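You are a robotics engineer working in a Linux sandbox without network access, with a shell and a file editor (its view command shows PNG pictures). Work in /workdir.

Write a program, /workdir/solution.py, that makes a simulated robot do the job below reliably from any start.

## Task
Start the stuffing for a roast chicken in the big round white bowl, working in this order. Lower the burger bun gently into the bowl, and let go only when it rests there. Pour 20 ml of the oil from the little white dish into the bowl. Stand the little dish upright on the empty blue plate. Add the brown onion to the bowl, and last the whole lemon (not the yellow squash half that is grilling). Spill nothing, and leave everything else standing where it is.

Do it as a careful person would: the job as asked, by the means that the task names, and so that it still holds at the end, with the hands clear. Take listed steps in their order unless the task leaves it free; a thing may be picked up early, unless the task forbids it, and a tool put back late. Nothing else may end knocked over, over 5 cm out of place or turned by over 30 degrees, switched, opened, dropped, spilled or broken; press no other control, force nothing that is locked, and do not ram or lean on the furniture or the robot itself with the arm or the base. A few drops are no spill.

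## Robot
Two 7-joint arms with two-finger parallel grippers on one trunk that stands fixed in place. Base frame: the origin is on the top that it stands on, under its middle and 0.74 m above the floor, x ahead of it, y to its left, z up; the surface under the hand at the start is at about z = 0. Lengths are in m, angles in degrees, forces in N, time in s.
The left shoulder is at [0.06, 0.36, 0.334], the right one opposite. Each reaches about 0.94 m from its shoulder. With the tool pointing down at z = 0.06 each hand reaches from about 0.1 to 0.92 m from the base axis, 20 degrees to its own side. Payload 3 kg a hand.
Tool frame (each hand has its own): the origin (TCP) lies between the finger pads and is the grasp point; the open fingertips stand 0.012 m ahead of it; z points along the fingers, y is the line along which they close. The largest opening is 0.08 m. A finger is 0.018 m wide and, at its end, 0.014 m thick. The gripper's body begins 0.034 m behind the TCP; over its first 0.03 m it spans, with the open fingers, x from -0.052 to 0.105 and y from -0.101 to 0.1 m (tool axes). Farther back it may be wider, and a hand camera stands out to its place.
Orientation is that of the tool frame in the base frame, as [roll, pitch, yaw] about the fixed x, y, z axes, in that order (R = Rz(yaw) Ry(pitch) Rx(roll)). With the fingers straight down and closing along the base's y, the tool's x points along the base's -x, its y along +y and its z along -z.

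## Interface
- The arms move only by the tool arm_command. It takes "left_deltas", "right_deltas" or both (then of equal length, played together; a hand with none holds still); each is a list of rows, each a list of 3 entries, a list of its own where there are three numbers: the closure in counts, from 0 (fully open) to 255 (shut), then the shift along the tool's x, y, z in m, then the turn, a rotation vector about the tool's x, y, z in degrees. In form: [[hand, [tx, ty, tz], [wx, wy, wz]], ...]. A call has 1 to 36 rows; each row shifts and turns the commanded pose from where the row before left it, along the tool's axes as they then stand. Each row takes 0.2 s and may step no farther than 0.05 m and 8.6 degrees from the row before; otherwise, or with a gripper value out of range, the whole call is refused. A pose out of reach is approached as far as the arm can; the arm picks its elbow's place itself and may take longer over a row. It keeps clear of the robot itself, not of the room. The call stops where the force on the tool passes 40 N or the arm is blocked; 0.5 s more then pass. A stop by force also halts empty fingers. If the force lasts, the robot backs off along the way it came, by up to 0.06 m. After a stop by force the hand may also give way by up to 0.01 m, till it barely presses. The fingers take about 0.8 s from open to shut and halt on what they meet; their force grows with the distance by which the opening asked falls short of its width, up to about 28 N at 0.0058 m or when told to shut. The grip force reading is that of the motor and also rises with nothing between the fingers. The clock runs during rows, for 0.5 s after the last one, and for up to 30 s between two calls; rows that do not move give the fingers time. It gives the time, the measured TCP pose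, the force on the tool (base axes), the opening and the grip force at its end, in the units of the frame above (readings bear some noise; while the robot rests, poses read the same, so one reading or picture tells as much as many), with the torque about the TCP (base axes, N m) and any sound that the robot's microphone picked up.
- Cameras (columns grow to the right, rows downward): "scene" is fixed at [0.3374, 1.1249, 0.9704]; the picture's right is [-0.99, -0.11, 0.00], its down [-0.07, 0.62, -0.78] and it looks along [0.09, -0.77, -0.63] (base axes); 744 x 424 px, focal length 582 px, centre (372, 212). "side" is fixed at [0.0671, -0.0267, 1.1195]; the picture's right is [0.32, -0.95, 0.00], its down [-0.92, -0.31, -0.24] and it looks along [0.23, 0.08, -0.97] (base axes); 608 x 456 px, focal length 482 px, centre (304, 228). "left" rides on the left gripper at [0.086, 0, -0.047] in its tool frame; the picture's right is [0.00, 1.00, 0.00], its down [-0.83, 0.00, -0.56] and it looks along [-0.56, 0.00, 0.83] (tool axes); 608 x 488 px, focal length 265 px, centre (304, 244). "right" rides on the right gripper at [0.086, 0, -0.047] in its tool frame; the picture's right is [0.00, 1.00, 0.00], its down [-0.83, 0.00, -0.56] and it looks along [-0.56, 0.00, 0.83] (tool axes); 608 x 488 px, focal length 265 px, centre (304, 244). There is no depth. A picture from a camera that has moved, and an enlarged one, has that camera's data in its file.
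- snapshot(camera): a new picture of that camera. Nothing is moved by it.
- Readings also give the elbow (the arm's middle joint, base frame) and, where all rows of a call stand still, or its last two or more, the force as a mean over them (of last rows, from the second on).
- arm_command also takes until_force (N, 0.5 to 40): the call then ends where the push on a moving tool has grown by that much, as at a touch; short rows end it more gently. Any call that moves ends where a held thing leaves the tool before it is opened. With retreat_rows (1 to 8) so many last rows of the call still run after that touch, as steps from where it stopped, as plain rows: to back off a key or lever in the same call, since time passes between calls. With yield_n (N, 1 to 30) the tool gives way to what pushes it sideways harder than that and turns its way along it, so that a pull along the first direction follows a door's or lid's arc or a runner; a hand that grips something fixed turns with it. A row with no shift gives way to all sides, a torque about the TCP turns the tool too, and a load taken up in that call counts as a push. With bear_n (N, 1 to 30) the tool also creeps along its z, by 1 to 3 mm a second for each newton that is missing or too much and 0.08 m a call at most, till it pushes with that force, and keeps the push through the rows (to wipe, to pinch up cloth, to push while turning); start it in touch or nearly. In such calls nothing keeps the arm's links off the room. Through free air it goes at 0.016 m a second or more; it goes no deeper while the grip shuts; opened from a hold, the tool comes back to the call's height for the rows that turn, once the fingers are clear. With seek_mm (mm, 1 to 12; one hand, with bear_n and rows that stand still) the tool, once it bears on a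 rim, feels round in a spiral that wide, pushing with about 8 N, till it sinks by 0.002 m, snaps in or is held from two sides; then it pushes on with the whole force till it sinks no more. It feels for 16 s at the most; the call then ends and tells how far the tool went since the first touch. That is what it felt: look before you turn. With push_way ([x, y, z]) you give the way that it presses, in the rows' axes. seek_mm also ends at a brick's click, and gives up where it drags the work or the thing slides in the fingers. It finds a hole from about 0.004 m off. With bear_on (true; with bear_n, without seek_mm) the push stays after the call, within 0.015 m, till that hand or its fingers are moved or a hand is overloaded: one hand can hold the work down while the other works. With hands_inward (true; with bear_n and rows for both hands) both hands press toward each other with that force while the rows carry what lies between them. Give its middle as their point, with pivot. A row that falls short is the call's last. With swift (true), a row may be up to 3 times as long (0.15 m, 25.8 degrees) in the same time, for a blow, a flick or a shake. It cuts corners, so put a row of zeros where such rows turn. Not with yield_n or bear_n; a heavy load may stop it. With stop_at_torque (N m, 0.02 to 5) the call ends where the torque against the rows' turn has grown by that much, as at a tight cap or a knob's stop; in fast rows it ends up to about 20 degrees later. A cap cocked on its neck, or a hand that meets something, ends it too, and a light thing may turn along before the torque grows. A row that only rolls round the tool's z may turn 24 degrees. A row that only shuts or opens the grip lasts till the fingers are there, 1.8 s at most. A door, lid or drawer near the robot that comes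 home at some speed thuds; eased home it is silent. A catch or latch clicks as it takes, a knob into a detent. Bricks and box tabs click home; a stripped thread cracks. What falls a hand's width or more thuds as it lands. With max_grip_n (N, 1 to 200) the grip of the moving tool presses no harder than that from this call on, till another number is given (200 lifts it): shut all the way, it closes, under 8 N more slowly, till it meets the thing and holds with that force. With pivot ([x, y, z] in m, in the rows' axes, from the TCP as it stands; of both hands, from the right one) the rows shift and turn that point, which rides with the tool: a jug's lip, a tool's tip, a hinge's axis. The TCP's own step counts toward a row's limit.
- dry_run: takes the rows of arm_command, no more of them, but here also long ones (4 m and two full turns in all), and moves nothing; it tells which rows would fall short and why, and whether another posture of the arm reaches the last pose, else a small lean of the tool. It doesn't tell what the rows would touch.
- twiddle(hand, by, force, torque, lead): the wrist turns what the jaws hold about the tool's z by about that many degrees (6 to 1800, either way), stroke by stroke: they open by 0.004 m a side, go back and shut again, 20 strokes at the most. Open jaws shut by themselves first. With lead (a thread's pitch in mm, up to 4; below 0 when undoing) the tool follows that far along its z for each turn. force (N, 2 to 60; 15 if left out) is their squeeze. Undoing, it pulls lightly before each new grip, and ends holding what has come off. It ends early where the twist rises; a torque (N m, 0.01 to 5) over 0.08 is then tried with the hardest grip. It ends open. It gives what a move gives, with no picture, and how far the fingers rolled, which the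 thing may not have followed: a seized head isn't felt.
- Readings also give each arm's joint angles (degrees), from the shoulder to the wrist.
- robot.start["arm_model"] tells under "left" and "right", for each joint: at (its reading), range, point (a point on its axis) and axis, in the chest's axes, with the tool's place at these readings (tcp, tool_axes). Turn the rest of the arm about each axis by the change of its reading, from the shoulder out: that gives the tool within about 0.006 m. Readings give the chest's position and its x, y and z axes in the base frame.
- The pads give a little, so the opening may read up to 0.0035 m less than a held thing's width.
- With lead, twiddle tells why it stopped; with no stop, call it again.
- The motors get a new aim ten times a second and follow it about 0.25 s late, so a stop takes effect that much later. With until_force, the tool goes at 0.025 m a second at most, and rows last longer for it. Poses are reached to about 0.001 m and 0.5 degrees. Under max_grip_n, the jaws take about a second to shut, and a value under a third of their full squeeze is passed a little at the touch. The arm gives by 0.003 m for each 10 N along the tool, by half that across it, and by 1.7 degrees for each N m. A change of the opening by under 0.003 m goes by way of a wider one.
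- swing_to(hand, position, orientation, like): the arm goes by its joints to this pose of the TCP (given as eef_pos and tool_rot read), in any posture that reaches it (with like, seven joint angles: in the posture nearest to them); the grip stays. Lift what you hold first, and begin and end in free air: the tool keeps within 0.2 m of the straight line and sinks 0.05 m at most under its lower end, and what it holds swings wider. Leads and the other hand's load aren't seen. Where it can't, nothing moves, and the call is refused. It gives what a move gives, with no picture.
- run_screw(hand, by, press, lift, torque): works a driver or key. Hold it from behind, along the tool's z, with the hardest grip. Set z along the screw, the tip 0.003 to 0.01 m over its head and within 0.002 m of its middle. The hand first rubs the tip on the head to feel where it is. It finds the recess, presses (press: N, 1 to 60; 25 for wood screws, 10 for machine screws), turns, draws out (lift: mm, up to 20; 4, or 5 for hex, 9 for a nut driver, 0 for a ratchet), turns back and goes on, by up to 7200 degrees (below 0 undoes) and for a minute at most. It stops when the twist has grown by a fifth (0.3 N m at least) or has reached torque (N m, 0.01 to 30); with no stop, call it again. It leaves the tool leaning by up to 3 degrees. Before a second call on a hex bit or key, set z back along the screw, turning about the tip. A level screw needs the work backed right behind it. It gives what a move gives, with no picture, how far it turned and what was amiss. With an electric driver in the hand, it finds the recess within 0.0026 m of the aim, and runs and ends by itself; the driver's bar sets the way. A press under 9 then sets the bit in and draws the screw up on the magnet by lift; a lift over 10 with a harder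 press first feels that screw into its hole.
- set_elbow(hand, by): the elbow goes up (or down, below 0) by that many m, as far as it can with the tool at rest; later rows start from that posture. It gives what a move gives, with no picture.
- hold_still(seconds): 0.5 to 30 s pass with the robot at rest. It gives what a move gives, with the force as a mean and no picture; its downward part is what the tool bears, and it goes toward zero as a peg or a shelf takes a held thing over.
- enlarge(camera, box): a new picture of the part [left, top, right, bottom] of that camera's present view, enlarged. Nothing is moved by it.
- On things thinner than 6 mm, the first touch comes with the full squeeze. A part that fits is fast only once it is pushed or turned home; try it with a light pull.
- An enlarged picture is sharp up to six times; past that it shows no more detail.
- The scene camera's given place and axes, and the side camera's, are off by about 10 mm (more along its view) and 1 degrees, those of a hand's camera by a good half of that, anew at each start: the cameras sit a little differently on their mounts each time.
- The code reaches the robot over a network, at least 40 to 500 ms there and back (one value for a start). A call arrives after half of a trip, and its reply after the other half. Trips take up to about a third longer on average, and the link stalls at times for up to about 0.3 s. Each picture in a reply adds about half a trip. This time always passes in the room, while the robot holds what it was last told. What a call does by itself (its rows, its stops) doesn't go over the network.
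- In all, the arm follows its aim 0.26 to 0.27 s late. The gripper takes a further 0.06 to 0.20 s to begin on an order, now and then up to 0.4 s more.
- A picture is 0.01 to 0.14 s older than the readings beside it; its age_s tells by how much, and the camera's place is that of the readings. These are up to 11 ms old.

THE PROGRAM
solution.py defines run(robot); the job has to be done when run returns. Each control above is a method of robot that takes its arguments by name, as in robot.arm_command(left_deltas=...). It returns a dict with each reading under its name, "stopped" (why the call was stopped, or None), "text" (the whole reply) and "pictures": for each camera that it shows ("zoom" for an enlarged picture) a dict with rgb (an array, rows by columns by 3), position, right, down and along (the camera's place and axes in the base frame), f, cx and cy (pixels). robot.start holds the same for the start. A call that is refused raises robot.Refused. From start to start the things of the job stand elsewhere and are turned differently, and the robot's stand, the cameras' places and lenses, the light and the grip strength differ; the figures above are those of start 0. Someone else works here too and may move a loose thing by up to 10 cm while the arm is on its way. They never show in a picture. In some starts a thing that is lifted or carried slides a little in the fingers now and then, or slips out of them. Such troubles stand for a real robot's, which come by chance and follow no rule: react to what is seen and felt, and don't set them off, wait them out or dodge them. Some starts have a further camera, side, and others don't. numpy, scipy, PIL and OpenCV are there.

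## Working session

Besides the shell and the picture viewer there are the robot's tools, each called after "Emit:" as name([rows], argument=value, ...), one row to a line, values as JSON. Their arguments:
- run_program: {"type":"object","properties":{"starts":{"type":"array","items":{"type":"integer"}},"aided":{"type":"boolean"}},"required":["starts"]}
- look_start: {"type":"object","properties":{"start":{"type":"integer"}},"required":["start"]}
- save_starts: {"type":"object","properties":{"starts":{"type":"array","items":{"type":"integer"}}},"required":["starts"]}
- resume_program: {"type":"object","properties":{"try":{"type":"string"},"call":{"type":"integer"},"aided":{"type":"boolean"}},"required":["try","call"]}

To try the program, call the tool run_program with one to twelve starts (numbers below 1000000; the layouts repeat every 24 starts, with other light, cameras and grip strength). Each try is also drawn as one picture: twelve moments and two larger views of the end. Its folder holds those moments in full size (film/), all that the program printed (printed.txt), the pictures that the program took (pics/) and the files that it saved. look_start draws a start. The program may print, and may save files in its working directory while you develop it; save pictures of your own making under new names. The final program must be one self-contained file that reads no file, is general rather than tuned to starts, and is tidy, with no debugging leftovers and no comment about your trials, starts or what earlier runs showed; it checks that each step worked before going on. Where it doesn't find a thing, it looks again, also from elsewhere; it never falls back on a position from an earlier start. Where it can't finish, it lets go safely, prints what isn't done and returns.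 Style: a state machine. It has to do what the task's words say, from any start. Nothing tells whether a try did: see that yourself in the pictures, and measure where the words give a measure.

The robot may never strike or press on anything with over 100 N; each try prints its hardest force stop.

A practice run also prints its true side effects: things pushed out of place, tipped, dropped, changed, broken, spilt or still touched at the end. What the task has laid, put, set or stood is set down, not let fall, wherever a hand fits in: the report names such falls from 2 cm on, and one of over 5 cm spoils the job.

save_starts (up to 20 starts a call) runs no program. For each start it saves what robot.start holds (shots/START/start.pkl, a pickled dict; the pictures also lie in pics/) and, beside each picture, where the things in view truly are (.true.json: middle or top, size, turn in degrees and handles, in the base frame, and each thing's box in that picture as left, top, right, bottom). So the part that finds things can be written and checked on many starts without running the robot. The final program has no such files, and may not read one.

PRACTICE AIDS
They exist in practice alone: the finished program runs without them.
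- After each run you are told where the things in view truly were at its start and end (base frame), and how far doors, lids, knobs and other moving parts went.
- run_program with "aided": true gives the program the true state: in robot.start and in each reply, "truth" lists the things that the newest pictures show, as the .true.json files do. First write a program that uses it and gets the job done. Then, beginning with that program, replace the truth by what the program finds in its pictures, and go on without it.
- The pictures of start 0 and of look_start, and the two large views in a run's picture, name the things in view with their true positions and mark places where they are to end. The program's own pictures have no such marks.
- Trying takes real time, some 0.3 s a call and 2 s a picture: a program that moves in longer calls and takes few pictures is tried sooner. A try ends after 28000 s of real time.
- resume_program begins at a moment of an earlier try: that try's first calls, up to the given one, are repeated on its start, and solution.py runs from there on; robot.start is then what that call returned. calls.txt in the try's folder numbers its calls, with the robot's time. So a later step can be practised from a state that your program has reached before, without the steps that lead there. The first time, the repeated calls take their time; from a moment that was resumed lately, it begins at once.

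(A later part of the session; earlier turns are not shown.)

Emit:
run_program(starts=[10,11,15], aided=true)

```text
start 10: the program ran to its end; ended at 156 s after 66 calls; force stops 0; side effects: spilled 16 ml or g; something was spilt; picture: runs/025_start10/film.png
truly, at the start (base frame, m): burger bun middle [0.37, 0.228, 0.138]; white vegetable bowl middle [0.549, -0.077, 0.033], turned -13.0 degrees; white oil dish middle [0.247, -0.287, 0.015], turned 79.0 degrees; blue meat plate middle [0.63, 0.21, 0.013], turned -90.0 degrees; onion middle [0.31, 0.332, 0.039], turned -94.0 degrees; lemon middle [0.272, -0.099, 0.029]; yellow squash half middle [0.537, 0.48, 0.209], turned -90.0 degrees; drink can middle [0.37, 0.23, 0.058], turned -90.0 degrees; lid middle [0.7, -0.43, 0.282], turned -70.0 degrees; thick chicken breast middle [0.608, 0.585, 0.216]; pepper mill middle [0.72, -0.35, 0.09], turned -90.0 degrees; barbecue sauce bottle flip lid middle [0.43, -0.44, 0.2], turned to -0.0 degrees (shut 0.0, open 150.0); salt shaker middle [0.63, -0.34, 0.044], turned -90.0 degrees; olive oil bottle middle [0.7, -0.43, 0.144], turned -70.0 degrees; cast iron grate middle [0.615, 0.682, 0.193], turned -85.0 degrees; dial middle [0.55, -0.43, 0.048], turned to 0.0 degrees (shut 0.0, open 355.0)
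truly, at the end (base frame, m): burger bun middle [0.37, 0.228, 0.138]; white vegetable bowl middle [0.549, -0.077, 0.033], turned -13.0 degrees; white oil dish middle [0.247, -0.287, 0.015], turned 78.0 degrees; blue meat plate middle [0.63, 0.21, 0.013], turned -90.0 degrees; onion middle [0.31, 0.332, 0.039], turned -94.0 degrees; lemon middle [0.272, -0.099, 0.029]; barbecue sauce bottle flip lid middle [0.43, -0.44, 0.2], turned to -0.0 degrees (shut 0.0, open 150.0); barbecue sauce bottle middle [0.43, -0.44, 0.098], turned -10.0 degrees; dial middle [0.55, -0.43, 0.048], turned to 0.0 degrees (shut 0.0, open 355.0); kitchen timer middle [0.55, -0.43, 0.017], turned -90.0 degrees; salt shaker middle [0.63, -0.34, 0.044], turned -90.0 degrees; lid middle [0.7, -0.43, 0.282], turned -70.0 degrees
truly, parts that move: barbecue sauce bottle flip lid turns from 0 (shut) to 150 (open) degrees: -0 at the start, -0 to -0 on the way, -0 at the end; dial turns from 0 (shut) to 355 (open) degrees: 0 at the start, 0 to 0 on the way, 0 at the end
gap 0.0031 oil [np.float64(39.00000000000017)]
level true tilt 1 seen 1.8 q0.48 inhand z true (0,-34,26) seen (1,-36,26) oil 37.00000000000017
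at 20.0 true tilt 21 seen 20.5 q0.28 inhand z true (0,-34,26) seen (1,-36,26) oil 
   level true tilt 1 seen 1.2 q0.50 inhand z true (0,-34,26) seen (1,-36,26) oil 33.21428571428585
at 24.0 true tilt 25 seen 18.5 q0.27 inhand z true (0,-34,25) seen (3,-38,22) oil 
   level true tilt 1 seen 0.3 q0.57 inhand z true (0,-35,26) seen (0,-35,26) oil 27.142857142857263
at 28.0 true tilt 29 seen 28.1 q0.35 inhand z true (0,-34,25) seen (1,-36,25) oil 
   level true tilt 1 seen 1.6 q0.55 inhand z true (0,-34,25) seen (1,-36,26) oil 21.785714285714388

start 11: the program ran to its end; ended at 172 s after 66 calls; force stops 0; side effects: spilled 18 ml or g; something was spilt; picture: runs/025_start11/film.png
truly, at the start (base frame, m): burger bun middle [0.37, 0.128, 0.138]; white vegetable bowl middle [0.64, -0.264, 0.033], turned -7.0 degrees; white oil dish middle [0.44, -0.239, 0.015], turned -112.0 degrees; blue meat plate middle [0.63, 0.11, 0.013], turned -90.0 degrees; onion middle [0.237, 0.318, 0.039], turned 47.0 degrees; lemon middle [0.301, -0.168, 0.029]; lid middle [0.7, -0.53, 0.282], turned -70.0 degrees; yellow squash half middle [0.537, 0.38, 0.209], turned -90.0 degrees; barbecue sauce bottle flip lid middle [0.43, -0.54, 0.2], turned to -0.0 degrees (shut 0.0, open 150.0); thick chicken breast middle [0.608, 0.485, 0.216]; olive oil bottle middle [0.7, -0.53, 0.144], turned -70.0 degrees; salt shaker middle [0.63, -0.44, 0.044], turned -90.0 degrees; pepper mill middle [0.72, -0.45, 0.09], turned -90.0 degrees; barbecue sauce bottle middle [0.43, -0.54, 0.098], turned -10.0 degrees; dial middle [0.55, -0.53, 0.048], turned to 0.0 degrees (shut 0.0, open 355.0); kitchen timer middle [0.55, -0.53, 0.017], turned -90.0 degrees
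truly, at the end (base frame, m): burger bun middle [0.37, 0.128, 0.138]; white vegetable bowl middle [0.64, -0.264, 0.033], turned -7.0 degrees; white oil dish middle [0.443, -0.239, 0.015], turned -107.0 degrees; blue meat plate middle [0.63, 0.11, 0.013], turned -90.0 degrees; onion middle [0.237, 0.318, 0.039], turned 47.0 degrees; lemon middle [0.301, -0.168, 0.029]; thick chicken breast middle [0.608, 0.485, 0.216]; chicken strip middle [0.598, 0.608, 0.206]; yellow squash half middle [0.537, 0.38, 0.209], turned -90.0 degrees; cast iron grate middle [0.615, 0.582, 0.193], turned -85.0 degrees; drink can middle [0.37, 0.13, 0.058], turned -90.0 degrees; salt shaker middle [0.63, -0.44, 0.044], turned -90.0 degrees; barbecue sauce bottle flip lid middle [0.43, -0.54, 0.2], turned to -0.0 degrees (shut 0.0, open 150.0); flat chicken breast middle [0.616, 0.691, 0.21]; barbecue sauce bottle middle [0.43, -0.54, 0.098], turned -10.0 degrees; dial middle [0.55, -0.53, 0.048], turned to 0.0 degrees (shut 0.0, open 355.0)
truly, parts that move: barbecue sauce bottle flip lid turns from 0 (shut) to 150 (open) degrees: -0 at the start, -0 to -0 on the way, -0 at the end; dial turns from 0 (shut) to 355 (open) degrees: 0 at the start, 0 to 0 on the way, 0 at the end
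gap 0.0047 oil [np.float64(35.80000000000016)]
level true tilt 0 seen 1.7 q0.49 inhand z true (0,-34,24) seen (1,-34,23) oil 37.80000000000017
at 23.3 true tilt 23 seen 22.3 q0.35 inhand z true (0,-35,27) seen (-2,-34,26) oil 
   level true tilt 1 seen 2.4 q0.50 inhand z true (1,-35,27) seen (3,-33,24) oil 25.71428571428583
at 27.3 true tilt 27 seen 24.6 q0.36 inhand z true (0,-34,27) seen (-3,-35,28) oil 
   level true tilt 1 seen 1.9 q0.51 inhand z true (0,-34,28) seen (2,-33,24) oil 19.642857142857245
at 31.3 true tilt 31 seen 32.7 q0.32 inhand z true (1,-35,27) seen (-1,-33,26) oil 
   level true tilt 1 seen 2.1 q0.47 inhand z true (1,-34,27) seen (2,-33,24) oil 16.78571428571438

start 15: the program crashed; ended at 73 s after 40 calls; force stops 0; side effects: oil dish is still touched; picture: runs/025_start15/film.png
truly, at the start (base frame, m): burger bun middle [0.37, 0.228, 0.138]; white vegetable bowl middle [0.651, -0.12, 0.033], turned 163.0 degrees; white oil dish middle [0.285, -0.424, 0.015], turned 62.0 degrees; blue meat plate middle [0.63, 0.21, 0.013], turned -90.0 degrees; onion middle [0.338, 0.42, 0.039], turned -7.0 degrees; lemon middle [0.348, 0.143, 0.029]; yellow squash half middle [0.537, 0.48, 0.209], turned -90.0 degrees; lid middle [0.7, -0.43, 0.282], turned -70.0 degrees; drink can middle [0.37, 0.23, 0.058], turned -90.0 degrees; pepper mill middle [0.72, -0.35, 0.09], turned -90.0 degrees; salt shaker middle [0.63, -0.34, 0.044], turned -90.0 degrees; barbecue sauce bottle flip lid middle [0.43, -0.44, 0.2], turned to -0.0 degrees (shut 0.0, open 150.0); olive oil bottle middle [0.7, -0.43, 0.144], turned -70.0 degrees; thick chicken breast middle [0.608, 0.585, 0.216]; dial middle [0.55, -0.43, 0.048], turned to 0.0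 degrees (shut 0.0, open 355.0); barbecue sauce bottle middle [0.43, -0.44, 0.098], turned -10.0 degrees
truly, at the end (base frame, m): burger bun middle [0.37, 0.228, 0.138]; white vegetable bowl middle [0.651, -0.12, 0.033], turned 163.0 degrees; white oil dish middle [0.285, -0.42, 0.098], turned 62.0 degrees; blue meat plate middle [0.63, 0.21, 0.013], turned -90.0 degrees; onion middle [0.338, 0.42, 0.039], turned -7.0 degrees; lemon middle [0.348, 0.143, 0.029]; barbecue sauce bottle middle [0.43, -0.44, 0.098], turned -10.0 degrees; barbecue sauce bottle flip lid middle [0.43, -0.44, 0.2], turned to -0.0 degrees (shut 0.0, open 150.0); dial middle [0.55, -0.43, 0.048], turned to 0.0 degrees (shut 0.0, open 355.0); kitchen timer middle [0.55, -0.43, 0.017], turned -90.0 degrees; salt shaker middle [0.63, -0.34, 0.044], turned -90.0 degrees; lid middle [0.7, -0.43, 0.282], turned -70.0 degrees; olive oil bottle middle [0.7, -0.43, 0.144], turned -70.0 degrees; pepper mill middle [0.72, -0.35, 0.09], turned -90.0 degrees
truly, parts that move: barbecue sauce bottle flip lid turns from 0 (shut) to 150 (open) degrees: -0 at the start, -0 to -0 on the way, -0 at the end; dial turns from 0 (shut) to 355 (open) degrees: 0 at the start, 0 to 0 on the way, 0 at the end
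gap 0.0033 oil [np.float64(39.40000000000017)]
level true tilt 1 seen 1.1 q0.42 inhand z true (0,34,25) seen (-1,35,25) oil 35.00000000000015
Traceback (most recent call last):
  File "solution.py", line 1403, in run
    J.move([pose(17)],SLOW); J.move([pose(t)],(.002,1.)); J.rest(wait); see('at %.1f'%t); J.move([pose(0)],(.008,3)); J.rest(2); see('   level')
    ~~~~~~^^^^^^^^^^^^^^^^^
  File "solution.py", line 948, in move
    raise Setback(stopped)
<run_path>.Setback: the arm fell short
```

```bash
cd /workdir && ls dev dev/src runs | head -100 && wc -l dev/src/* && cat dev/build.sh && cat dev/dbg.py
```

```text
dev:
base.py
build.sh
common.py
dbg.py
det.pkl
dishpics.py
ed.py
exp_dish.py
exp_dish2.py
exp_dish3.py
exp_pour.py
f1.txt
f2.txt
fake.py
hist.py
kin.py
lib.py
mount.pkl
probe_survey.py
sheet_scene0.png
sheet_scene1.png
sheet_side0.png
sheet_side1.png
src
src_bak_ctx4
t1.py
t2.py
t3.py
t4.py
t5.py
t6.py
t7.py
t8.py
t_oil.py
t_oil2.py
tile.py
v.png
v1.png
world_25.pkl
world_26.pkl
world_28.pkl
world_31.pkl
world_32.pkl
world_33.pkl
world_36.pkl
world_37.pkl
world_40.pkl
world_41.pkl
world_49.pkl
world_55.pkl
world_57.pkl
world_63.pkl
world_65.pkl

dev/src:
a_head.py
b_geom.py
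c_shapes.py
d_vision.py
e_mount.py
e_oil.py
f_room.py
g_plan.py
h_job.py

runs:
003_start0
004_start5
005_start10
006_start10
007_start10
008_start9
009_start9
010_start9
011_start12
011_start20
011_start6
011_start9
012_start15
012_start22
013_start25
013_start26
013_start28
013_start31
013_start32
013_start33
013_start36
013_start37
013_start40
013_start41
014_start49
014_start55
014_start57
014_start63
014_start65
015_start0
016_start0
016_start1
016_start2
   21 dev/src/a_head.py
  161 dev/src/b_geom.py
   72 dev/src/c_shapes.py
  257 dev/src/d_vision.py
   57 dev/src/e_mount.py
   53 dev/src/e_oil.py
   71 dev/src/f_room.py
  176 dev/src/g_plan.py
  450 dev/src/h_job.py
 1318 total
#!/bin/bash
# build.sh [extra files...]
cd /workdir; cat dev/src/*.py "$@" > solution.py; python3 -m py_compile solution.py && wc -l solution.py; rm -rf __pycache__


# ================= practice-only logging layer
import builtins as _b, traceback as _tb, os as _os
_LOG=[]
def print(*a):
    _LOG.append(' '.join(str(x) for x in a))
    if _ECHO: _b.print(_LOG[-1])
_ECHO=False
_TN={'burger bun':'bun','onion':'onion','lemon':'lemon','white vegetable bowl':'bowl','white oil dish':'dish','blue meat plate':'plate'}
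def _f(v,k=1000): return '('+','.join('%d'%round(x*k) for x in v)+')'
class _Spy:
    def __init__(s,robot): s.r=robot; s.start=robot.start; s.Refused=robot.Refused; s.T={}; s.t=0; s.n=0; s.raw={}; s.see(robot.start,True); s.last=robot.start
    def see(s,r,quiet=False):
        for t in r.get('truth',[]):
            if t['name'] not in _TN and t['name'] not in ('drink can','olive oil bottle','pepper mill','salt shaker','barbecue sauce bottle','dial'): continue
            k=_TN.get(t['name'],t['name']); c=np.array(t['centre']); s.raw[k]=t
            if k in s.T and length(c-s.T[k])>0.0025 and not quiet:
                own=_JOB.held is not None and _JOB.held.name==k; e=''
                if own:
                    p=_JOB.arm; q=copy.copy(p); q.read(s.last); e='inhand'+_f((c-q.pose[:3])@axes(q.pose))
                print(f"      {'truth' if own else 'TRUTH'} {k} {_f(s.T[k])}->{_f(c)}", 'tilt %s'%t['tilt'] if t.get('tilt') else '',e)
            if k not in s.T or length(c-s.T[k])>0.0025: s.T[k]=c
    def __getattr__(s,name):
        def call(**kw):
            if s.n>420 or (s.t>1100 and s.n>150): raise RuntimeError('practice cap')
            r=getattr(s.r,name)(**kw); s.n+=1; s.t=r.get('t',s.t)
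            if 'left_eef_pos' in r: s.last=r
            if name=='dry_run':
                if 'every row is in reach' not in r['text']: print('   DRY:',r['text'][:260].replace('\n',' '))
            elif name in('arm_command','hold_still','swing_to') and _JOB.arm is not None:
                h=kw.get('hand') or ([k.split('_')[0] for k in kw if k.endswith('deltas')]+[_JOB.arm.name])[0]
                x={k:v for k,v in r.items() if 'sound' in k or 'heard' in k}
                print(f"    #{s.n} {s.t:.0f}s {name[:4]} {h[0]} {_f(r[h+'_eef_pos'])} gap {r[h+'_finger_gap']*1000:.1f}/{r.get(h+'_gripper_force')} F{r.get(h+'_mean force',r[h+'_wrist_force'])} J{_f(r[h+'_joint angles'],1)}",('STOP '+r['stopped'][:170]) if r.get('stopped') else '',('SOUND '+str(x)) if x else '')
            s.see(r)
            return r
        return call
def _wrap(name):
    f=getattr(Job,name)
    def g(self,*a,**k):
        print(f'== {name} #{_SPY.n} t={_SPY.t:.0f} todo={self.todo[:1]}'); return f(self,*a,**k)
    g.__name__=name; setattr(Job,name,g)
for _n in ('survey','put_back','pick','lay_bun','pour','stand_dish','add','finish','recover','give_up','check','seek','inspect','review','top_up'):
    if hasattr(Job,_n): _wrap(_n)
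_look=Job.look
def _look2(self,name,*a,**k):
    m=_look(self,name,*a,**k); th=self.room[name]; t=_SPY.raw.get(name); e=''
    if m is None: print(f'   look {name} #{_SPY.n} NOT SEEN'); return m
    if t:
        c=np.array(t['centre']); d=th.at-c
        if name in RIMS: d[2]=0
        if name=='onion': d[2]+=.013
        e='err'+_f(d)
    print(f'   look {name} #{_SPY.n} at{_f(th.at)} q{th.quality:.2f} {e}','MOVED'+_f(m) if length(m)>=MOVED else ''); return m
Job.look=_look2
_reach=Job.reachable
def _reach2(self,routes,cost):
    r=_reach(self,routes,cost); k=np.argmin(np.abs(routes[:,-1,:3]-r[-1,:3]).sum(1)+np.abs(wrap(routes[:,-1,3:]-r[-1,3:])).sum(1))
    print(f'   plan {self.arm.name} best {cost.min():.2f} took {cost[k]:.2f} end {_f(r[-1,:3])} {_f(r[-1,3:],1)}'); return r
Job.reachable=_reach2
MOST_STATES=26
def run(robot):
    global _SPY,_JOB
    _SPY=_Spy(robot); _JOB=Job(_SPY)
    try: _JOB.run()
    except Exception: print('CRASH',_tb.format_exc())
    _b.print(_LOG[-1][-300:],'setbacks',sum(l.startswith('== recover') for l in _LOG))
    open('log.txt','w').write('\n'.join(_LOG)+'\n')
```

```bash
cd /workdir && cat dev/src/h_job.py
```

```text
# ---------------------------------------------------------------- the job

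SURVEY = {"left": [(15, 0.58, 0.46, 0, 20), (45, 0.55, 0.46, 0, 25), (30, 0.38, 0.46, 0, 30),
                   (-5, 0.38, 0.46, 0, 30), (0, 0.62, 0.48, 165, 0), (28, 0.66, 0.46, 150, 0)],
          "right": [(12, 0.36, 0.46, 0, 30), (-25, 0.42, 0.46, 0, 30), (0, 0.58, 0.46, 0, 20),
                    (35, 0.58, 0.46, 0, 22), (20, 0.64, 0.46, 140, 0), (-14, 0.6, 0.5, 165, 0)]}
ASIDE = {"left": (-20, 0.47, 0.5, 105, -5), "right": (-35, 0.47, 0.5, 110, -5)}
STEPS = {"bun": "the bun is not in the bowl", "oil": "the oil is not poured", "dish": "the dish is not on the plate",
         "onion": "the onion is not in the bowl", "lemon": "the lemon is not in the bowl"}
BRISK, STEADY, SLOW, CREEP = (0.047, 8.0), (0.025, 5.0), (0.008, 2.0), (0.0012, 0.8)      # m and degrees a row
OIL_WANTED = 20.0               # ml
MOVED = 0.012                   # a thing that is seen farther than this from its place has been moved
MOST_STATES, MOST_SETBACKS = 60, 7


class Setback(Exception):
    """A step did not go as planned."""


class Job:
    """The state machine: each state is a method that returns the next one."""

    def __init__(self, robot):
        self.robot = robot
        self.arms = [Arm(robot.start, name) for name in HANDS]
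        self.eyes = {arm: Eye(robot.start["pictures"][arm.name], arm.pose) for arm in self.arms}
        aside = [arm.imagined(arm.around(*ASIDE[arm.name])) for arm in self.arms]
        self.robot_parts = {arm.name: robot_parts(arm, other) for arm, other in zip(self.arms, aside[::-1])}
        self.room = {"table": Post(np.zeros(3), 9.0, 0.0)}
        self.todo, self.failed_grips, self.setbacks = list(STEPS), [], 0
        self.arm, self.held = self.arms[0], None
        self.oil_to_keep, self.tilt = None, np.interp(OIL_WANTED, *TILT_TO_KEEP)

    def run(self):
        state = self.survey
        for turn in itertools.count():
            if turn == MOST_STATES or self.setbacks == MOST_SETBACKS:
                state = self.give_up
            try:
                state = state()
            except (Setback, self.robot.Refused) as trouble:
                print(f"{state.__name__}: {trouble}")
                self.setbacks += 1
                state = None if state == self.give_up else self.recover
            if state is None:
                break
        print("Not done: " + "; ".join(STEPS[step] for step in self.todo) if self.todo else "The job is done.")

    # ---- moving

    def note(self, reply):
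        for arm in self.arms:
            arm.read(reply)
        return reply

    def play(self, ways, pace=BRISK, eased=False, **options):
        """Lead arms through their poses together; tells why the robot stopped early, if it did."""
        ways = {arm: way or [arm.aim] for arm, way in ways.items()}
        rows = {arm: arm.rows(arm.aim, way, arm.opening, *pace, eased) for arm, way in ways.items()}
        count = max(len(each) for each in rows.values())
        for each in rows.values():
            each += [[each[-1][0], [0.0] * 3, [0.0] * 3]] * (count - len(each))
        for first in range(0, count, 36):
            deltas = {arm.name + "_deltas": each[first:first + 36] for arm, each in rows.items()}
            stopped = self.note(self.robot.arm_command(**deltas, **options))["stopped"]
            if stopped:
                break
        for arm, way in ways.items():
            short = length(arm.pose[:3] - way[-1][:3]) > 0.01 or np.abs(axes(arm.pose) - axes(way[-1])).max() > 0.06
            stopped = stopped or ("the arm fell short" if short else None)
            arm.aim = arm.pose if stopped else way[-1]
        self.check_hold(stopped)
        return stopped

    def move(self, way, pace=BRISK, eased=False, **options):
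        stopped = self.play({self.arm: list(way)}, pace, eased, **options)
        if stopped:
            raise Setback(stopped)

    def feel(self, way, force, pace=CREEP):
        """Go slowly until something is touched; tells whether that happened."""
        return bool(self.play({self.arm: list(way)}, pace, until_force=force))

    def rest(self, seconds=0.5):
        """Stand still; tells the mean upward force on the working hand."""
        reply = self.note(self.robot.hold_still(seconds=seconds))
        for arm in self.arms:
            arm.aim = arm.pose
        self.check_hold()
        return reply[self.arm.name + "_mean force"][2]

    def swing(self, arm, goal):
        """Take an empty hand up clear of the table, then by its joints to a high pose, the elbow up."""
        if np.abs(goal - arm.aim).max() < 1 and length(goal[:3] - arm.aim[:3]) < 0.01:
            return
        if arm.aim[2] < HIGH - 0.03:
            above = np.r_[arm.over(arm.aim[:3])[:3], arm.aim[3], 0.0, 0.0]
            self.play({arm: way_over(arm, above, hand_balls(WIDEST), self.obstacles(arm))})
        if arm.pose[2] < HIGH - 0.08:
            raise Setback("the hand did not come clear of the table")
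        turn = Rotation.from_matrix(axes(goal)).as_euler("xyz", degrees=True)
        like = np.degrees(arm.imagined(goal).joints)
        self.note(self.robot.swing_to(hand=arm.name, position=goal[:3].tolist(), orientation=turn.tolist(),
                                      like=like.tolist()))
        arm.aim = arm.pose

    def stand_aside(self, arm):
        self.swing(arm, arm.around(*ASIDE[arm.name]))

    def obstacles(self, arm, *without):
        return [each for name, each in self.room.items() if name not in without] + self.robot_parts[arm.name]

    def balls(self):
        if self.held:
            return np.r_[hand_balls(self.arm.gap), self.held.balls()]
        return hand_balls(self.arm.opening)

    def travel(self, goal):
        way = way_over(self.arm, goal, self.balls(), self.obstacles(self.arm))
        self.move(way, STEADY if self.held else BRISK, eased=True)

    # ---- gripping

    def squeeze(self, name):
        """Shut the fingers on a thing, and a little harder for as long as they are not snug."""
        grip = GRIPS[name]
        if name == "dish":
            self.arm.opening = 0.005          # so that its thin wall is not met with the full squeeze
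            self.move([], max_grip_n=grip.force)
        self.arm.opening = 0.0
        for force in (1.0, 1.0, 1.15, 1.3, 1.5):
            self.move([], max_grip_n=force * grip.force)
            self.rest(1.5)
            if self.arm.gap < grip.snug:
                self.held = Held(self.room.pop(name), self.arm.pose)
                return self.check_hold()
        raise Setback(f"the fingers did not shut snugly on the {name}")

    def check_hold(self, stopped=None):
        if self.held and (self.arm.gap < GRIPS[self.held.name].thinnest or "left the tool" in (stopped or "")):
            lost = self.let_go()
            raise Setback(f"the {lost} is not between the fingers")

    def let_go(self):
        """Note the held thing as lying where it is; tells its name."""
        held, self.held = self.held, None
        self.room[held.name] = held.thing(self.arm.pose)
        return held.name

    def set_down(self, pose):
        """Lower the held thing about to this pose until it is borne, open the fingers and draw back."""
        arm = self.arm
        if not (self.feel([shifted(pose, 0.012 * UP)], 2.0, SLOW) or self.feel([shifted(pose, -0.03 * UP)], 2.0)):
            raise Setback(f"the {self.held.name} did not come to rest")
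        arm.opening = min(GRIPS[self.let_go()].opening, arm.gap + 0.016)
        self.move([])
        self.move([backed(arm.aim, 0.04)], SLOW)
        self.move([shifted(arm.aim, 0.09 * UP)], STEADY)

    # ---- looking

    def view(self, arm):
        view = View(self.robot.snapshot(camera=arm.name)["pictures"][arm.name], self.eyes[arm], arm.gap)
        if self.held and arm is self.arm:
            self.held.watch(view)
        return view

    def look(self, name):
        """Find a thing again, with the working hand's camera or else the other; tells how it has moved."""
        self.rest()
        known = self.room[name]
        for arm in sorted(self.arms, key=lambda arm: arm is not self.arm):
            view = self.view(arm)
            seen = find_again(view, known)
            if seen:
                moved = known.take_in(seen, view.position)
                for rider in self.riders(name):
                    self.room[rider].at[:2] += moved[:2]
                return moved
        return None

    def seek(self, name):
        """Look for a thing from higher up, and from other sides."""
        start = self.arm.aim
        high = np.r_[self.arm.over(start[:3])[:2], 0.36, start[3:]]
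        turn = 50.0 * np.sign(self.arm.over(start[:3])[3] + 45.0 * self.arm.inward - start[3])
        for pose in (high, high + [0, 0, 0, turn, 0, 0], high + [0, 0, 0.06, 2 * turn, 0, 0]):
            self.travel(pose)
            if self.look(name) is not None:
                return
        raise Setback(f"the {name} is not in sight")

    def riders(self, name):
        """What goes along when this thing is moved."""
        if name == "bun":
            return ["can"] if self.room["bun"].at[2] > 0.1 else []
        return [each for each in GRIPS if each not in self.todo and GOALS[each] == name]

    def at_goal(self, name):
        return apart(self.room[name].at, self.room[GOALS[name]].at) < 0.7 * RIMS[GOALS[name]][0]

    # ---- planning

    def onward(self, held):
        """The stations that a held thing still has to go to: the target and what else is met there, and the routes."""
        bowl = self.room["bowl"]
        if held.name == "bun":
            yield ("bowl", "table"), lay_routes(held, bowl)
        elif held.name == "dish":
            if "oil" in self.todo:
                yield ("bowl", "bun"), pour_routes(held, bowl, self.room["bun"], self.tilt)
            yield ("plate", "table"), stand_routes(held, self.room["plate"])
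        else:
            inside = self.riders("bowl")
            yield ("bowl", *inside), add_routes(held, bowl, [self.room[food] for food in inside])

    def grip_costs(self, arm, name):
        """The routes to a thing and their costs for an arm, with what follows counted in."""
        thing = self.room[name]
        routes, dislike = grip_routes(thing)
        balls, sides = hand_balls(GRIPS[name].opening), np.sign(routes[:, -1, 5])
        cost = effort(arm, routes, balls, self.obstacles(arm, name, *self.riders(name))) + dislike
        for failed in self.failed_grips:
            cost += np.exp(-length(routes[:, 0, :3] - failed[:3]) / 0.05 - np.abs(wrap(routes[:, 0, 3] - failed[3])) / 40)
        for side in np.unique(sides):
            for met, (further, against) in self.onward(Held(thing, routes[sides == side][0, -1])):
                there = arm.imagined(arm.over(self.room[met[0]].at))
                cost[sides == side] += np.min(effort(there, further, balls, self.obstacles(arm, name, *met)) + against)
        return routes, cost

    def reachable(self, routes, cost):
        """The cheapest route that the robot itself says it can follow."""
        arm, cost = self.arm, cost.copy()
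        for _ in range(10):
            route = arm.unwound_routes(routes[cost.argmin()])
            if cost.min() > 8:
                break
            way = way_over(arm, route[0], self.balls(), self.obstacles(arm)) + list(route[1:])
            rows = arm.rows(arm.aim, way, arm.opening, 0.12, 24.0)[:36]
            if "every row is in reach" in self.robot.dry_run(**{arm.name + "_deltas": rows})["text"]:
                return route
            cost += 2 * np.exp(-(length(wrap(routes[:, 0, 3:] - route[0, 3:])) / 25) ** 2)
        raise Setback("no way there is clear and in reach")

    def approach(self, name, route):
        """Go to the route's first two poses and look from each; gives the rest, or None if the thing has moved."""
        self.travel(route[0])
        moved = self.look(name)
        if moved is not None and length(moved) < MOVED:
            route[:, :3] += moved
            self.move(route[1:2], STEADY, eased=True)
            moved = self.look(name)
            if moved is not None and length(moved) < MOVED:
                return route[1:] + np.r_[moved, 0, 0, 0]
            self.move(route[:1], STEADY, eased=True)
            if moved is None and (moved := self.look(name)) is not None and length(moved) < MOVED:
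                self.move(route[1:2], STEADY, eased=True)
                return route[1:] + np.r_[moved, 0, 0, 0]
        if moved is None:
            self.seek(name)
        return None

    def deliver(self):
        """Bring the held thing close to its next station; gives the route's last poses, or None to plan anew."""
        met, (routes, dislike) = next(self.onward(self.held))
        cost = effort(self.arm, routes, self.balls(), self.obstacles(self.arm, *met)) + dislike
        return self.approach(met[0], self.reachable(routes, cost))

    def renewed(self, route):
        """The same last poses of a route, for the dish as it sits in the fingers now."""
        routes = self.arm.unwound_routes(next(self.onward(self.held))[1][0])[:, -len(route):]
        return routes[np.abs(routes[:, -1, 3] - route[-1, 3]).argmin()]

    # ---- states

    def survey(self):
        """Look over the table with both hands, each time from a little elsewhere, and find the things and the clutter."""
        views = {arm: [] for arm in self.arms}
        elsewhere = np.array([0, 0.03, 0, 12, 4]) * (0, 1, -1)[self.setbacks % 3]
        for arm in self.arms:
            arm.opening = WIDEST
        self.play({arm: [at_height(arm.aim, max(HIGH, arm.aim[2]))] for arm in self.arms})
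        for k in range(len(SURVEY["left"])):
            self.play({arm: [arm.around(*SURVEY[arm.name][k] + elsewhere)] for arm in self.arms})
            for arm in self.arms:
                views[arm].append(self.view(arm))
        for arm in self.arms:
            self.eyes[arm].shift = shift_by_pads(views[arm])
        views = sum(views.values(), [])
        for view in views:
            view.place()
        sightings = {name: seen for name in SHAPES if (seen := agreed(views, name))}
        found = reconcile(sightings, list(self.eyes.values())) if sightings else {}
        for view in views:
            view.place()
        for name in FOODS:
            if name not in found and "bowl" in found and (thing := find_in_bowl(views, name, found["bowl"])):
                found[name] = thing
        missing = [name for name in SHAPES if name not in found and (name in self.todo or name not in GRIPS)]
        if missing:
            raise Setback("not found: " + ", ".join(missing))
        self.room.update(found)
        self.room["clutter"] = Clutter(views, [self.room[name] for name in SHAPES])
        bun = self.room["bun"]
        if bun.at[2] > 0.1:
            self.room["can"] = Post(bun.at.copy(), 0.033, bun.at[2] - bun.shape.seat)
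        return self.next_step

    def next_step(self):
        if not self.todo:
            return self.finish
        step = self.todo[0]
        if self.held:
            return {"bun": self.lay_bun, "oil": self.pour, "dish": self.stand_dish}.get(step, self.add)
        if step != "oil" and self.at_goal(step):
            self.todo.remove(step)
            return self.next_step
        return self.pick

    def pick(self):
        name = "dish" if self.todo[0] == "oil" else self.todo[0]
        at = self.room[name].at
        self.arm = arm = min(self.arms, key=lambda arm: self.grip_costs(arm.imagined(arm.over(at)), name)[1].min())
        self.stand_aside(self.arms[arm is self.arms[0]])
        self.swing(arm, arm.over(at))
        arm.opening = GRIPS[name].opening
        if self.look(name) is None:
            self.seek(name)
        planned = self.reachable(*self.grip_costs(arm, name))
        route = self.approach(name, planned)
        if route is None:
            return self.pick
        self.failed_grips.append(planned[0])
        self.feel(route, 4.0, SLOW)
        if length(arm.pose[:3] - route[-1, :3]) > 0.005:
            raise Setback(f"something was touched on the way to the {name}")
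        self.squeeze(name)
        self.move([shifted(arm.aim, 0.08 * UP)], SLOW, eased=True)
        if name == "dish":
            self.view(arm)
            if self.held.offset[2] - self.held.gripped[0][2] > 0.005:
                return self.put_back
        self.failed_grips.clear()
        return self.next_step

    def put_back(self):
        """Return the held thing to where it was taken from."""
        self.travel(shifted(self.held.taken_at, 0.08 * UP))
        self.set_down(self.held.taken_at)
        return self.next_step

    def lay_bun(self):
        route = self.deliver()
        if route is None:
            return self.lay_bun
        arm, bowl = self.arm, self.room["bowl"]
        self.feel(route[1:], 2.0)
        for _ in range(4):
            if self.rest(2.5) > -0.1:
                break
            self.feel([shifted(arm.aim, -0.003 * UP)], 2.0)
        else:
            raise Setback("the bowl did not take the bun's weight")
        upper = axes(arm.aim)[:, 1] * np.sign(axes(arm.aim)[2, 1])
        self.let_go()
        self.room["bun"] = Thing("bun", bowl.at + 0.033 * heading(bearing(arm.aim[:3] - bowl.at)) + 0.036 * UP, doubt=0.01)
        for arm.opening in np.arange(arm.gap + 0.007, 0.052, 0.007):
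            self.move([shifted(arm.aim, 0.0035 * upper)])       # the lower finger stays where it is, off the wall
        self.move([backed(arm.aim, 0.04)], (0.002, 1.0))
        self.move([backed(arm.aim, 0.13)], STEADY)
        return self.inspect

    def pour(self):
        route = self.deliver()
        if route is None:
            return self.pour
        oil = self.held.oil
        if self.oil_to_keep is None:
            if not oil:
                raise Setback("the oil in the dish is not to be seen")
            self.oil_to_keep = np.median(oil) - OIL_WANTED
            self.tilt = np.interp(self.oil_to_keep, *TILT_TO_KEEP)
        route = self.renewed(route)
        self.move(route[:2], SLOW)
        self.move(route[2:3], (0.002, 1.0))
        self.view(self.arm)
        route = self.renewed(route)
        self.move(route[3:], (0.002, 1.0))
        self.rest(13.0)
        self.move(route[1::-1], (0.008, 3.0))
        self.rest(2.0)
        oil.clear()
        self.view(self.arm)
        if oil and oil[0] > self.oil_to_keep + 3.0:
            self.tilt += np.interp(self.oil_to_keep, *TILT_TO_KEEP) - np.interp(oil[0], *TILT_TO_KEEP)
            return self.pour
        self.todo.remove("oil")
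        return self.next_step

    def stand_dish(self):
        route = self.deliver()
        if route is None:
            return self.stand_dish
        self.set_down(self.renewed(route)[-1])
        return self.inspect

    def add(self):
        route = self.deliver()
        if route is None:
            return self.add
        self.set_down(route[-1])
        return self.inspect

    def inspect(self):
        """See where the thing has come to rest."""
        if self.look(self.todo[0]) is None:
            self.seek(self.todo[0])
        return self.next_step

    def recover(self):
        """Get clear of things after a setback; what is no longer held is looked for anew."""
        arm = self.arm
        self.rest()
        if not self.held and arm.opening == 0.0:
            arm.opening = GRIPS["dish" if self.todo[0] == "oil" else self.todo[0]].opening
            self.move([])
        if arm.aim[2] < 0.25:
            self.play({arm: [backed(arm.aim, 0.04), shifted(backed(arm.aim, 0.04), 0.06 * UP)]}, SLOW)
        if self.held:
            return self.next_step
        for arm in self.arms:
            self.stand_aside(arm)
        for arm in self.arms:
            self.swing(arm, arm.around(*SURVEY[arm.name][0]))
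        return self.survey

    def give_up(self):
        if self.held:
            self.put_back()
        return self.finish()

    def finish(self):
        for arm in self.arms:
            self.stand_aside(arm)


def run(robot):
    Job(robot).run()
```

```bash
cd /workdir && cat dev/src/a_head.py dev/src/b_geom.py dev/src/c_shapes.py
```

```text
"""Start the stuffing: bun into the bowl, 20 ml of oil, dish onto the plate, then onion and lemon.

A pose is [x, y, z, yaw, pitch, roll] of the tool; with all three angles zero the fingers point
straight down and close along the base's y. Lengths are in m, angles in degrees.
"""
import copy
import itertools
from collections import namedtuple

import cv2
import numpy as np
from scipy import ndimage
from scipy.optimize import least_squares
from scipy.spatial.transform import Rotation

HANDS = ("left", "right")
UP = np.array([0.0, 0.0, 1.0])
DOWNWARD = np.diag([-1.0, 1.0, -1.0])
WIDEST = 0.08                   # the open gripper
HIGH = 0.46                     # a hand at this height is clear of everything on the table


# ---------------------------------------------------------------- geometry

def heading(degrees):
    """Level unit vector(s) at these angles from the base's x."""
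    angle = np.radians(degrees)
    return np.stack([np.cos(angle), np.sin(angle), np.zeros_like(angle)], -1)


def bearing(vector):
    return np.degrees(np.arctan2(vector[..., 1], vector[..., 0]))


def wrap(degrees):
    return (degrees + 180.0) % 360.0 - 180.0


def length(vector):
    return np.linalg.norm(vector, axis=-1)


def apart(a, b):
    """Distance seen from above."""
    return length(np.asarray(a)[..., :2] - np.asarray(b)[..., :2])


def axes(pose):
    """The tool's axes, as the columns of a matrix, for one pose or many."""
    angles = np.reshape(pose[..., 3:], (-1, 3))
    turn = Rotation.from_euler("ZYX", angles, degrees=True).as_matrix()
    return (turn @ DOWNWARD).reshape(pose.shape[:-1] + (3, 3))


def leaning(point, toward, lean, side):
    """Pose that leans from straight down toward a bearing, one finger above the other."""
    return np.r_[point, toward - 90.0 * side, 0.0, lean * side]


def shifted(pose, by):
    return np.r_[pose[:3] + by, pose[3:]]


def at_height(pose, z):
    return np.r_[pose[:2], z, pose[3:]]


def backed(pose, by):
    return shifted(pose, -by * axes(pose)[:, 2])


class Arm:
    """One arm: its kinematics, its latest readings and what it was last told."""

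    def __init__(self, start, name):
        model, chest = start["arm_model"][name], np.array(start["chest position"])
        self.name = name
        self.rest = np.radians(model["at"])
        self.low, self.high = np.radians(model["range"]).T
        self.pivots = np.array(model["point"]) + chest
        self.hinges = np.array(model["axis"]) / length(np.array(model["axis"]))[:, None]
        self.rest_tcp = np.array(model["tcp"]) + chest
        self.rest_axes = np.array(model["tool_axes"]).T
        self.shoulder = self.pivots[0]
        self.inward = -np.sign(self.shoulder[1])
        self.opening = WIDEST
        self.read(start)
        self.aim = self.pose

    def read(self, reply):
        turn = Rotation.from_euler("xyz", reply[self.name + "_tool_rot"], degrees=True)
        angles = Rotation.from_matrix(turn.as_matrix() @ DOWNWARD).as_euler("ZYX", degrees=True)
        self.pose = self.unwound(np.r_[reply[self.name + "_eef_pos"], angles])
        self.joints = np.radians(reply[self.name + "_joint angles"])
        self.gap = reply[self.name + "_finger_gap"]

    def unwound(self, pose):
        """The same pose(s), with the yaw counted within the turn that the wrist can make."""
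        pose = np.array(pose, float)
        middle = bearing(pose[..., :3] - self.shoulder) + 45.0 * self.inward
        pose[..., 3] = middle + wrap(pose[..., 3] - middle)
        return pose

    def unwound_routes(self, routes):
        """The same routes, each with all its yaws moved by the whole turns that unwind its last pose."""
        routes = np.array(routes, float)
        routes[..., 3] += (self.unwound(routes) - routes)[..., -1:, 3]
        return routes

    def around(self, swing, radius, z, twist=0.0, pitch=0.0):
        """Pose given about the shoulder; swing and twist count toward the other arm."""
        point = self.shoulder + radius * heading(swing * self.inward)
        return np.r_[point[:2], z, (swing + twist) * self.inward, pitch, 0.0]

    def over(self, point, pitch=20.0):
        """A high pose, well within reach, whose camera looks down on a point."""
        swing = np.clip(bearing(point - self.shoulder) * self.inward, -45.0, 62.0)
        return self.around(swing, np.clip(apart(point, self.shoulder), 0.4, 0.62), HIGH, pitch=pitch)

    def imagined(self, pose):
        """This arm as it would stand at a pose, with its elbow up."""
        arm, swing = copy.copy(self), bearing(pose[:3] - self.shoulder) * self.inward
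        plain = np.radians([[swing, 0.0, 0.0, 105.0, 0.0, 70.0, swing - pose[3] * self.inward]])
        arm.aim, arm.joints = pose, self.follow(plain, pose[None], 10)[0][0]
        return arm

    def between(self, a, b, shares):
        """Poses on the way from a to b, which curves round the shoulder as the arm does."""
        a, b, shares = a[..., None, :], b[..., None, :], np.asarray(shares)[:, None]
        way = a + shares * (b - a)
        from_a, from_b = a[..., :3] - self.shoulder, b[..., :3] - self.shoulder
        swing = bearing(from_a) + shares[:, 0] * (bearing(from_b) - bearing(from_a))
        radius = length(from_a[..., :2]) + shares[:, 0] * (length(from_b[..., :2]) - length(from_a[..., :2]))
        way[..., :2] = (self.shoulder + radius[..., None] * heading(swing))[..., :2]
        return way

    def forward(self, joints):
        """TCP, tool axes, joint points and joint axes for each row of joint angles."""
        turn, shift = np.tile(np.eye(3), (len(joints), 1, 1)), np.zeros((len(joints), 3))
        points, hinges = [], []
        for k, (pivot, hinge) in enumerate(zip(self.pivots, self.hinges)):
            points.append(turn @ pivot + shift)
            hinges.append(turn @ hinge)
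            turn = turn @ Rotation.from_rotvec(np.outer(joints[:, k] - self.rest[k], hinge)).as_matrix()
            shift = points[-1] - turn @ pivot
        return turn @ self.rest_tcp + shift, turn @ self.rest_axes, np.stack(points, 1), np.stack(hinges, 1)

    def follow(self, joints, poses, rounds=4):
        """Joint angles that reach the poses from the given ones, and by how much they miss."""
        wanted = axes(poses)
        middle, half = (self.low + self.high) / 2, (self.high - self.low) / 2
        for k in range(rounds + 1):
            tcp, tool, points, hinges = self.forward(joints)
            twist = Rotation.from_matrix(wanted @ tool.transpose(0, 2, 1)).as_rotvec()
            error = np.concatenate([poses[:, :3] - tcp, 0.3 * twist], 1)
            if k == rounds:
                return joints, length(error), points
            effect = np.concatenate([np.cross(hinges, tcp[:, None] - points), 0.3 * hinges], 2)
            ease = -0.1 * ((joints - middle) / half) ** 5 * (k < rounds - 2)
            left = error - np.einsum("nji,nj->ni", effect, ease)
            gain = np.linalg.solve(effect.transpose(0, 2, 1) @ effect + 2e-4 * np.eye(6), left[..., None])
            step = ease + (effect @ gain)[..., 0]
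            step *= np.minimum(1.0, 0.35 / (np.abs(step).max(1, keepdims=True) + 1e-9))
            joints = np.clip(joints + step, self.low, self.high)

    def rows(self, start, poses, opening, stride, twist, eased=False):
        """Rows for arm_command that lead from start through the poses."""
        closure = int(round(255 * (1 - np.clip(opening / WIDEST, 0, 1))))
        way = start[None]
        for pose in poses:
            fine = self.between(way[-1], pose, np.linspace(0, 1, 21))
            turns = Rotation.from_matrix(axes(fine))
            need = 20 * max(length(np.diff(fine[:, :3], axis=0)).max() / stride,
                            np.degrees((turns[:-1].inv() * turns[1:]).magnitude()).max() / twist)
            speeds = np.ones(int(need) + 1)
            if eased:
                speeds = np.r_[0.2, 0.5, 0.8, speeds[3:], 0.8, 0.5, 0.2]
            way = np.r_[way, self.between(way[-1], pose, np.cumsum(speeds) / speeds.sum())]
        turns = Rotation.from_matrix(axes(way))
        shifts = turns[:-1].inv().apply(np.diff(way[:, :3], axis=0))
        twists = (turns[:-1].inv() * turns[1:]).as_rotvec(degrees=True)
        return [[closure, s.tolist(), t.tolist()] for s, t in zip(shifts, twists)]


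# ---------------------------------------------------------------- the things

class Shape:
    """A solid of revolution, from its outline as (radius, height) in mm."""

    SPAN, GRAIN = 0.2, 0.001

    def __init__(self, outline, lying=False):
        self.outline = np.array(outline) / 1000.0
        self.lying = lying
        self.radius = self.outline[:, 0].max()
        self.seat = self.radius if lying else -self.outline[:, 1].min()
        grid = np.stack(np.meshgrid(np.arange(0, self.SPAN, self.GRAIN),
                                    np.arange(-self.SPAN, self.SPAN, self.GRAIN), indexing="ij"), -1)
        self.table, inside = np.full(grid.shape[:2], np.inf), np.zeros(grid.shape[:2], bool)
        for a, b in zip(self.outline[:-1], self.outline[1:]):
            share = np.clip((grid - a) @ (b - a) / ((b - a) @ (b - a)), 0, 1)
            self.table = np.minimum(self.table, length(grid - a - share[..., None] * (b - a)))
            if a[1] != b[1]:
                crossing = a[0] + (grid[..., 1] - a[1]) * (b[0] - a[0]) / (b[1] - a[1])
                inside ^= ((a[1] > grid[..., 1]) != (b[1] > grid[..., 1])) & (grid[..., 0] < crossing)
        self.table[inside] *= -1

    def distance(self, offsets, axis):
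        """Signed distance from the surface, for points given from the shape's origin."""
        height = (offsets * axis).sum(-1)
        radius = np.sqrt(np.maximum((offsets * offsets).sum(-1) - height ** 2, 0))
        cells = np.stack([radius, height + self.SPAN]) / self.GRAIN
        return ndimage.map_coordinates(self.table, cells, order=1, mode="nearest")


SHAPES = {
    "bun": Shape([(0, -27), (38, -27), (47, -21), (50, -10), (52, 1), (49, 11), (39, 21), (22, 28), (0, 30)]),
    "onion": Shape([(0, -26), (19, -24), (29, -18), (35, -9), (36.5, 0), (35, 11), (29, 23), (17, 33), (7, 40), (0, 51)]),
    "lemon": Shape([(0, -42), (11, -36), (20, -27), (26, -15), (29, 0), (26, 15), (20, 27), (11, 36), (0, 42)], True),
    "bowl": Shape([(0, 0), (55, 0), (76, 15), (86, 26), (93, 38), (109, 66), (104, 66), (88, 40), (81, 29),
                   (72, 19), (58, 11), (45, 7), (0, 7)]),
    "dish": Shape([(0, 0), (24, 0), (32, 7), (37, 12), (41, 22), (42, 30), (0, 30)]),
    "plate": Shape([(0, 0), (75, 0), (134, 20), (134, 25), (95, 20), (70, 9), (0, 9)]),
}
HUES = {"bun": (14, 42, 0.36), "onion": (14, 38, 0.42), "lemon": (39, 64, 0.5),
        "plate": (200, 235, 0.38), "dish": (40, 75, 0.19)}       # lowest and highest hue, least saturation
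WARMTH = {"bun": 0.35, "onion": 0.25, "lemon": 0.55}              # least red over blue, as a share of white
RIMS = {"bowl": (0.1065, 0.065), "dish": (0.0405, 0.030), "plate": (0.134, 0.024)}     # radius, height
FOODS = ("bun", "onion", "lemon")
GOALS = {"bun": "bowl", "dish": "plate", "onion": "bowl", "lemon": "bowl"}


class Thing:
    """One of the job's things at a place: the middle of a food, the foot of a vessel."""

    def __init__(self, name, at, axis=UP, quality=1.0, doubt=0.002):
        self.name, self.shape = name, SHAPES[name]
        self.at, self.axis, self.quality = np.array(at, float), np.array(axis, float), quality
        self.spread = doubt ** 2 * np.eye(3)

    def distance(self, points):
        return self.shape.distance(points - self.at, self.axis)

    def take_in(self, seen, camera):
        """Bring the place up to date with a sighting, which is unsure of a food's distance; tells the change."""
        sight, change = seen.at - camera, seen.at - self.at
        noise = (0.0005 + 0.005 * length(sight)) ** 2 * np.eye(3) + (self.name in FOODS) * np.outer(sight, sight) / 30 ** 2
        spread = self.spread + 0.0015 ** 2 * np.eye(3)
        if change @ np.linalg.solve(spread + noise, change) > 12:
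            spread = np.diag([0.05, 0.05, 0.015]) ** 2
        gain = spread @ np.linalg.inv(spread + noise)
        self.at, self.spread = self.at + gain @ change, spread - gain @ spread
        self.axis, self.quality = seen.axis, seen.quality
        return gain @ change
```

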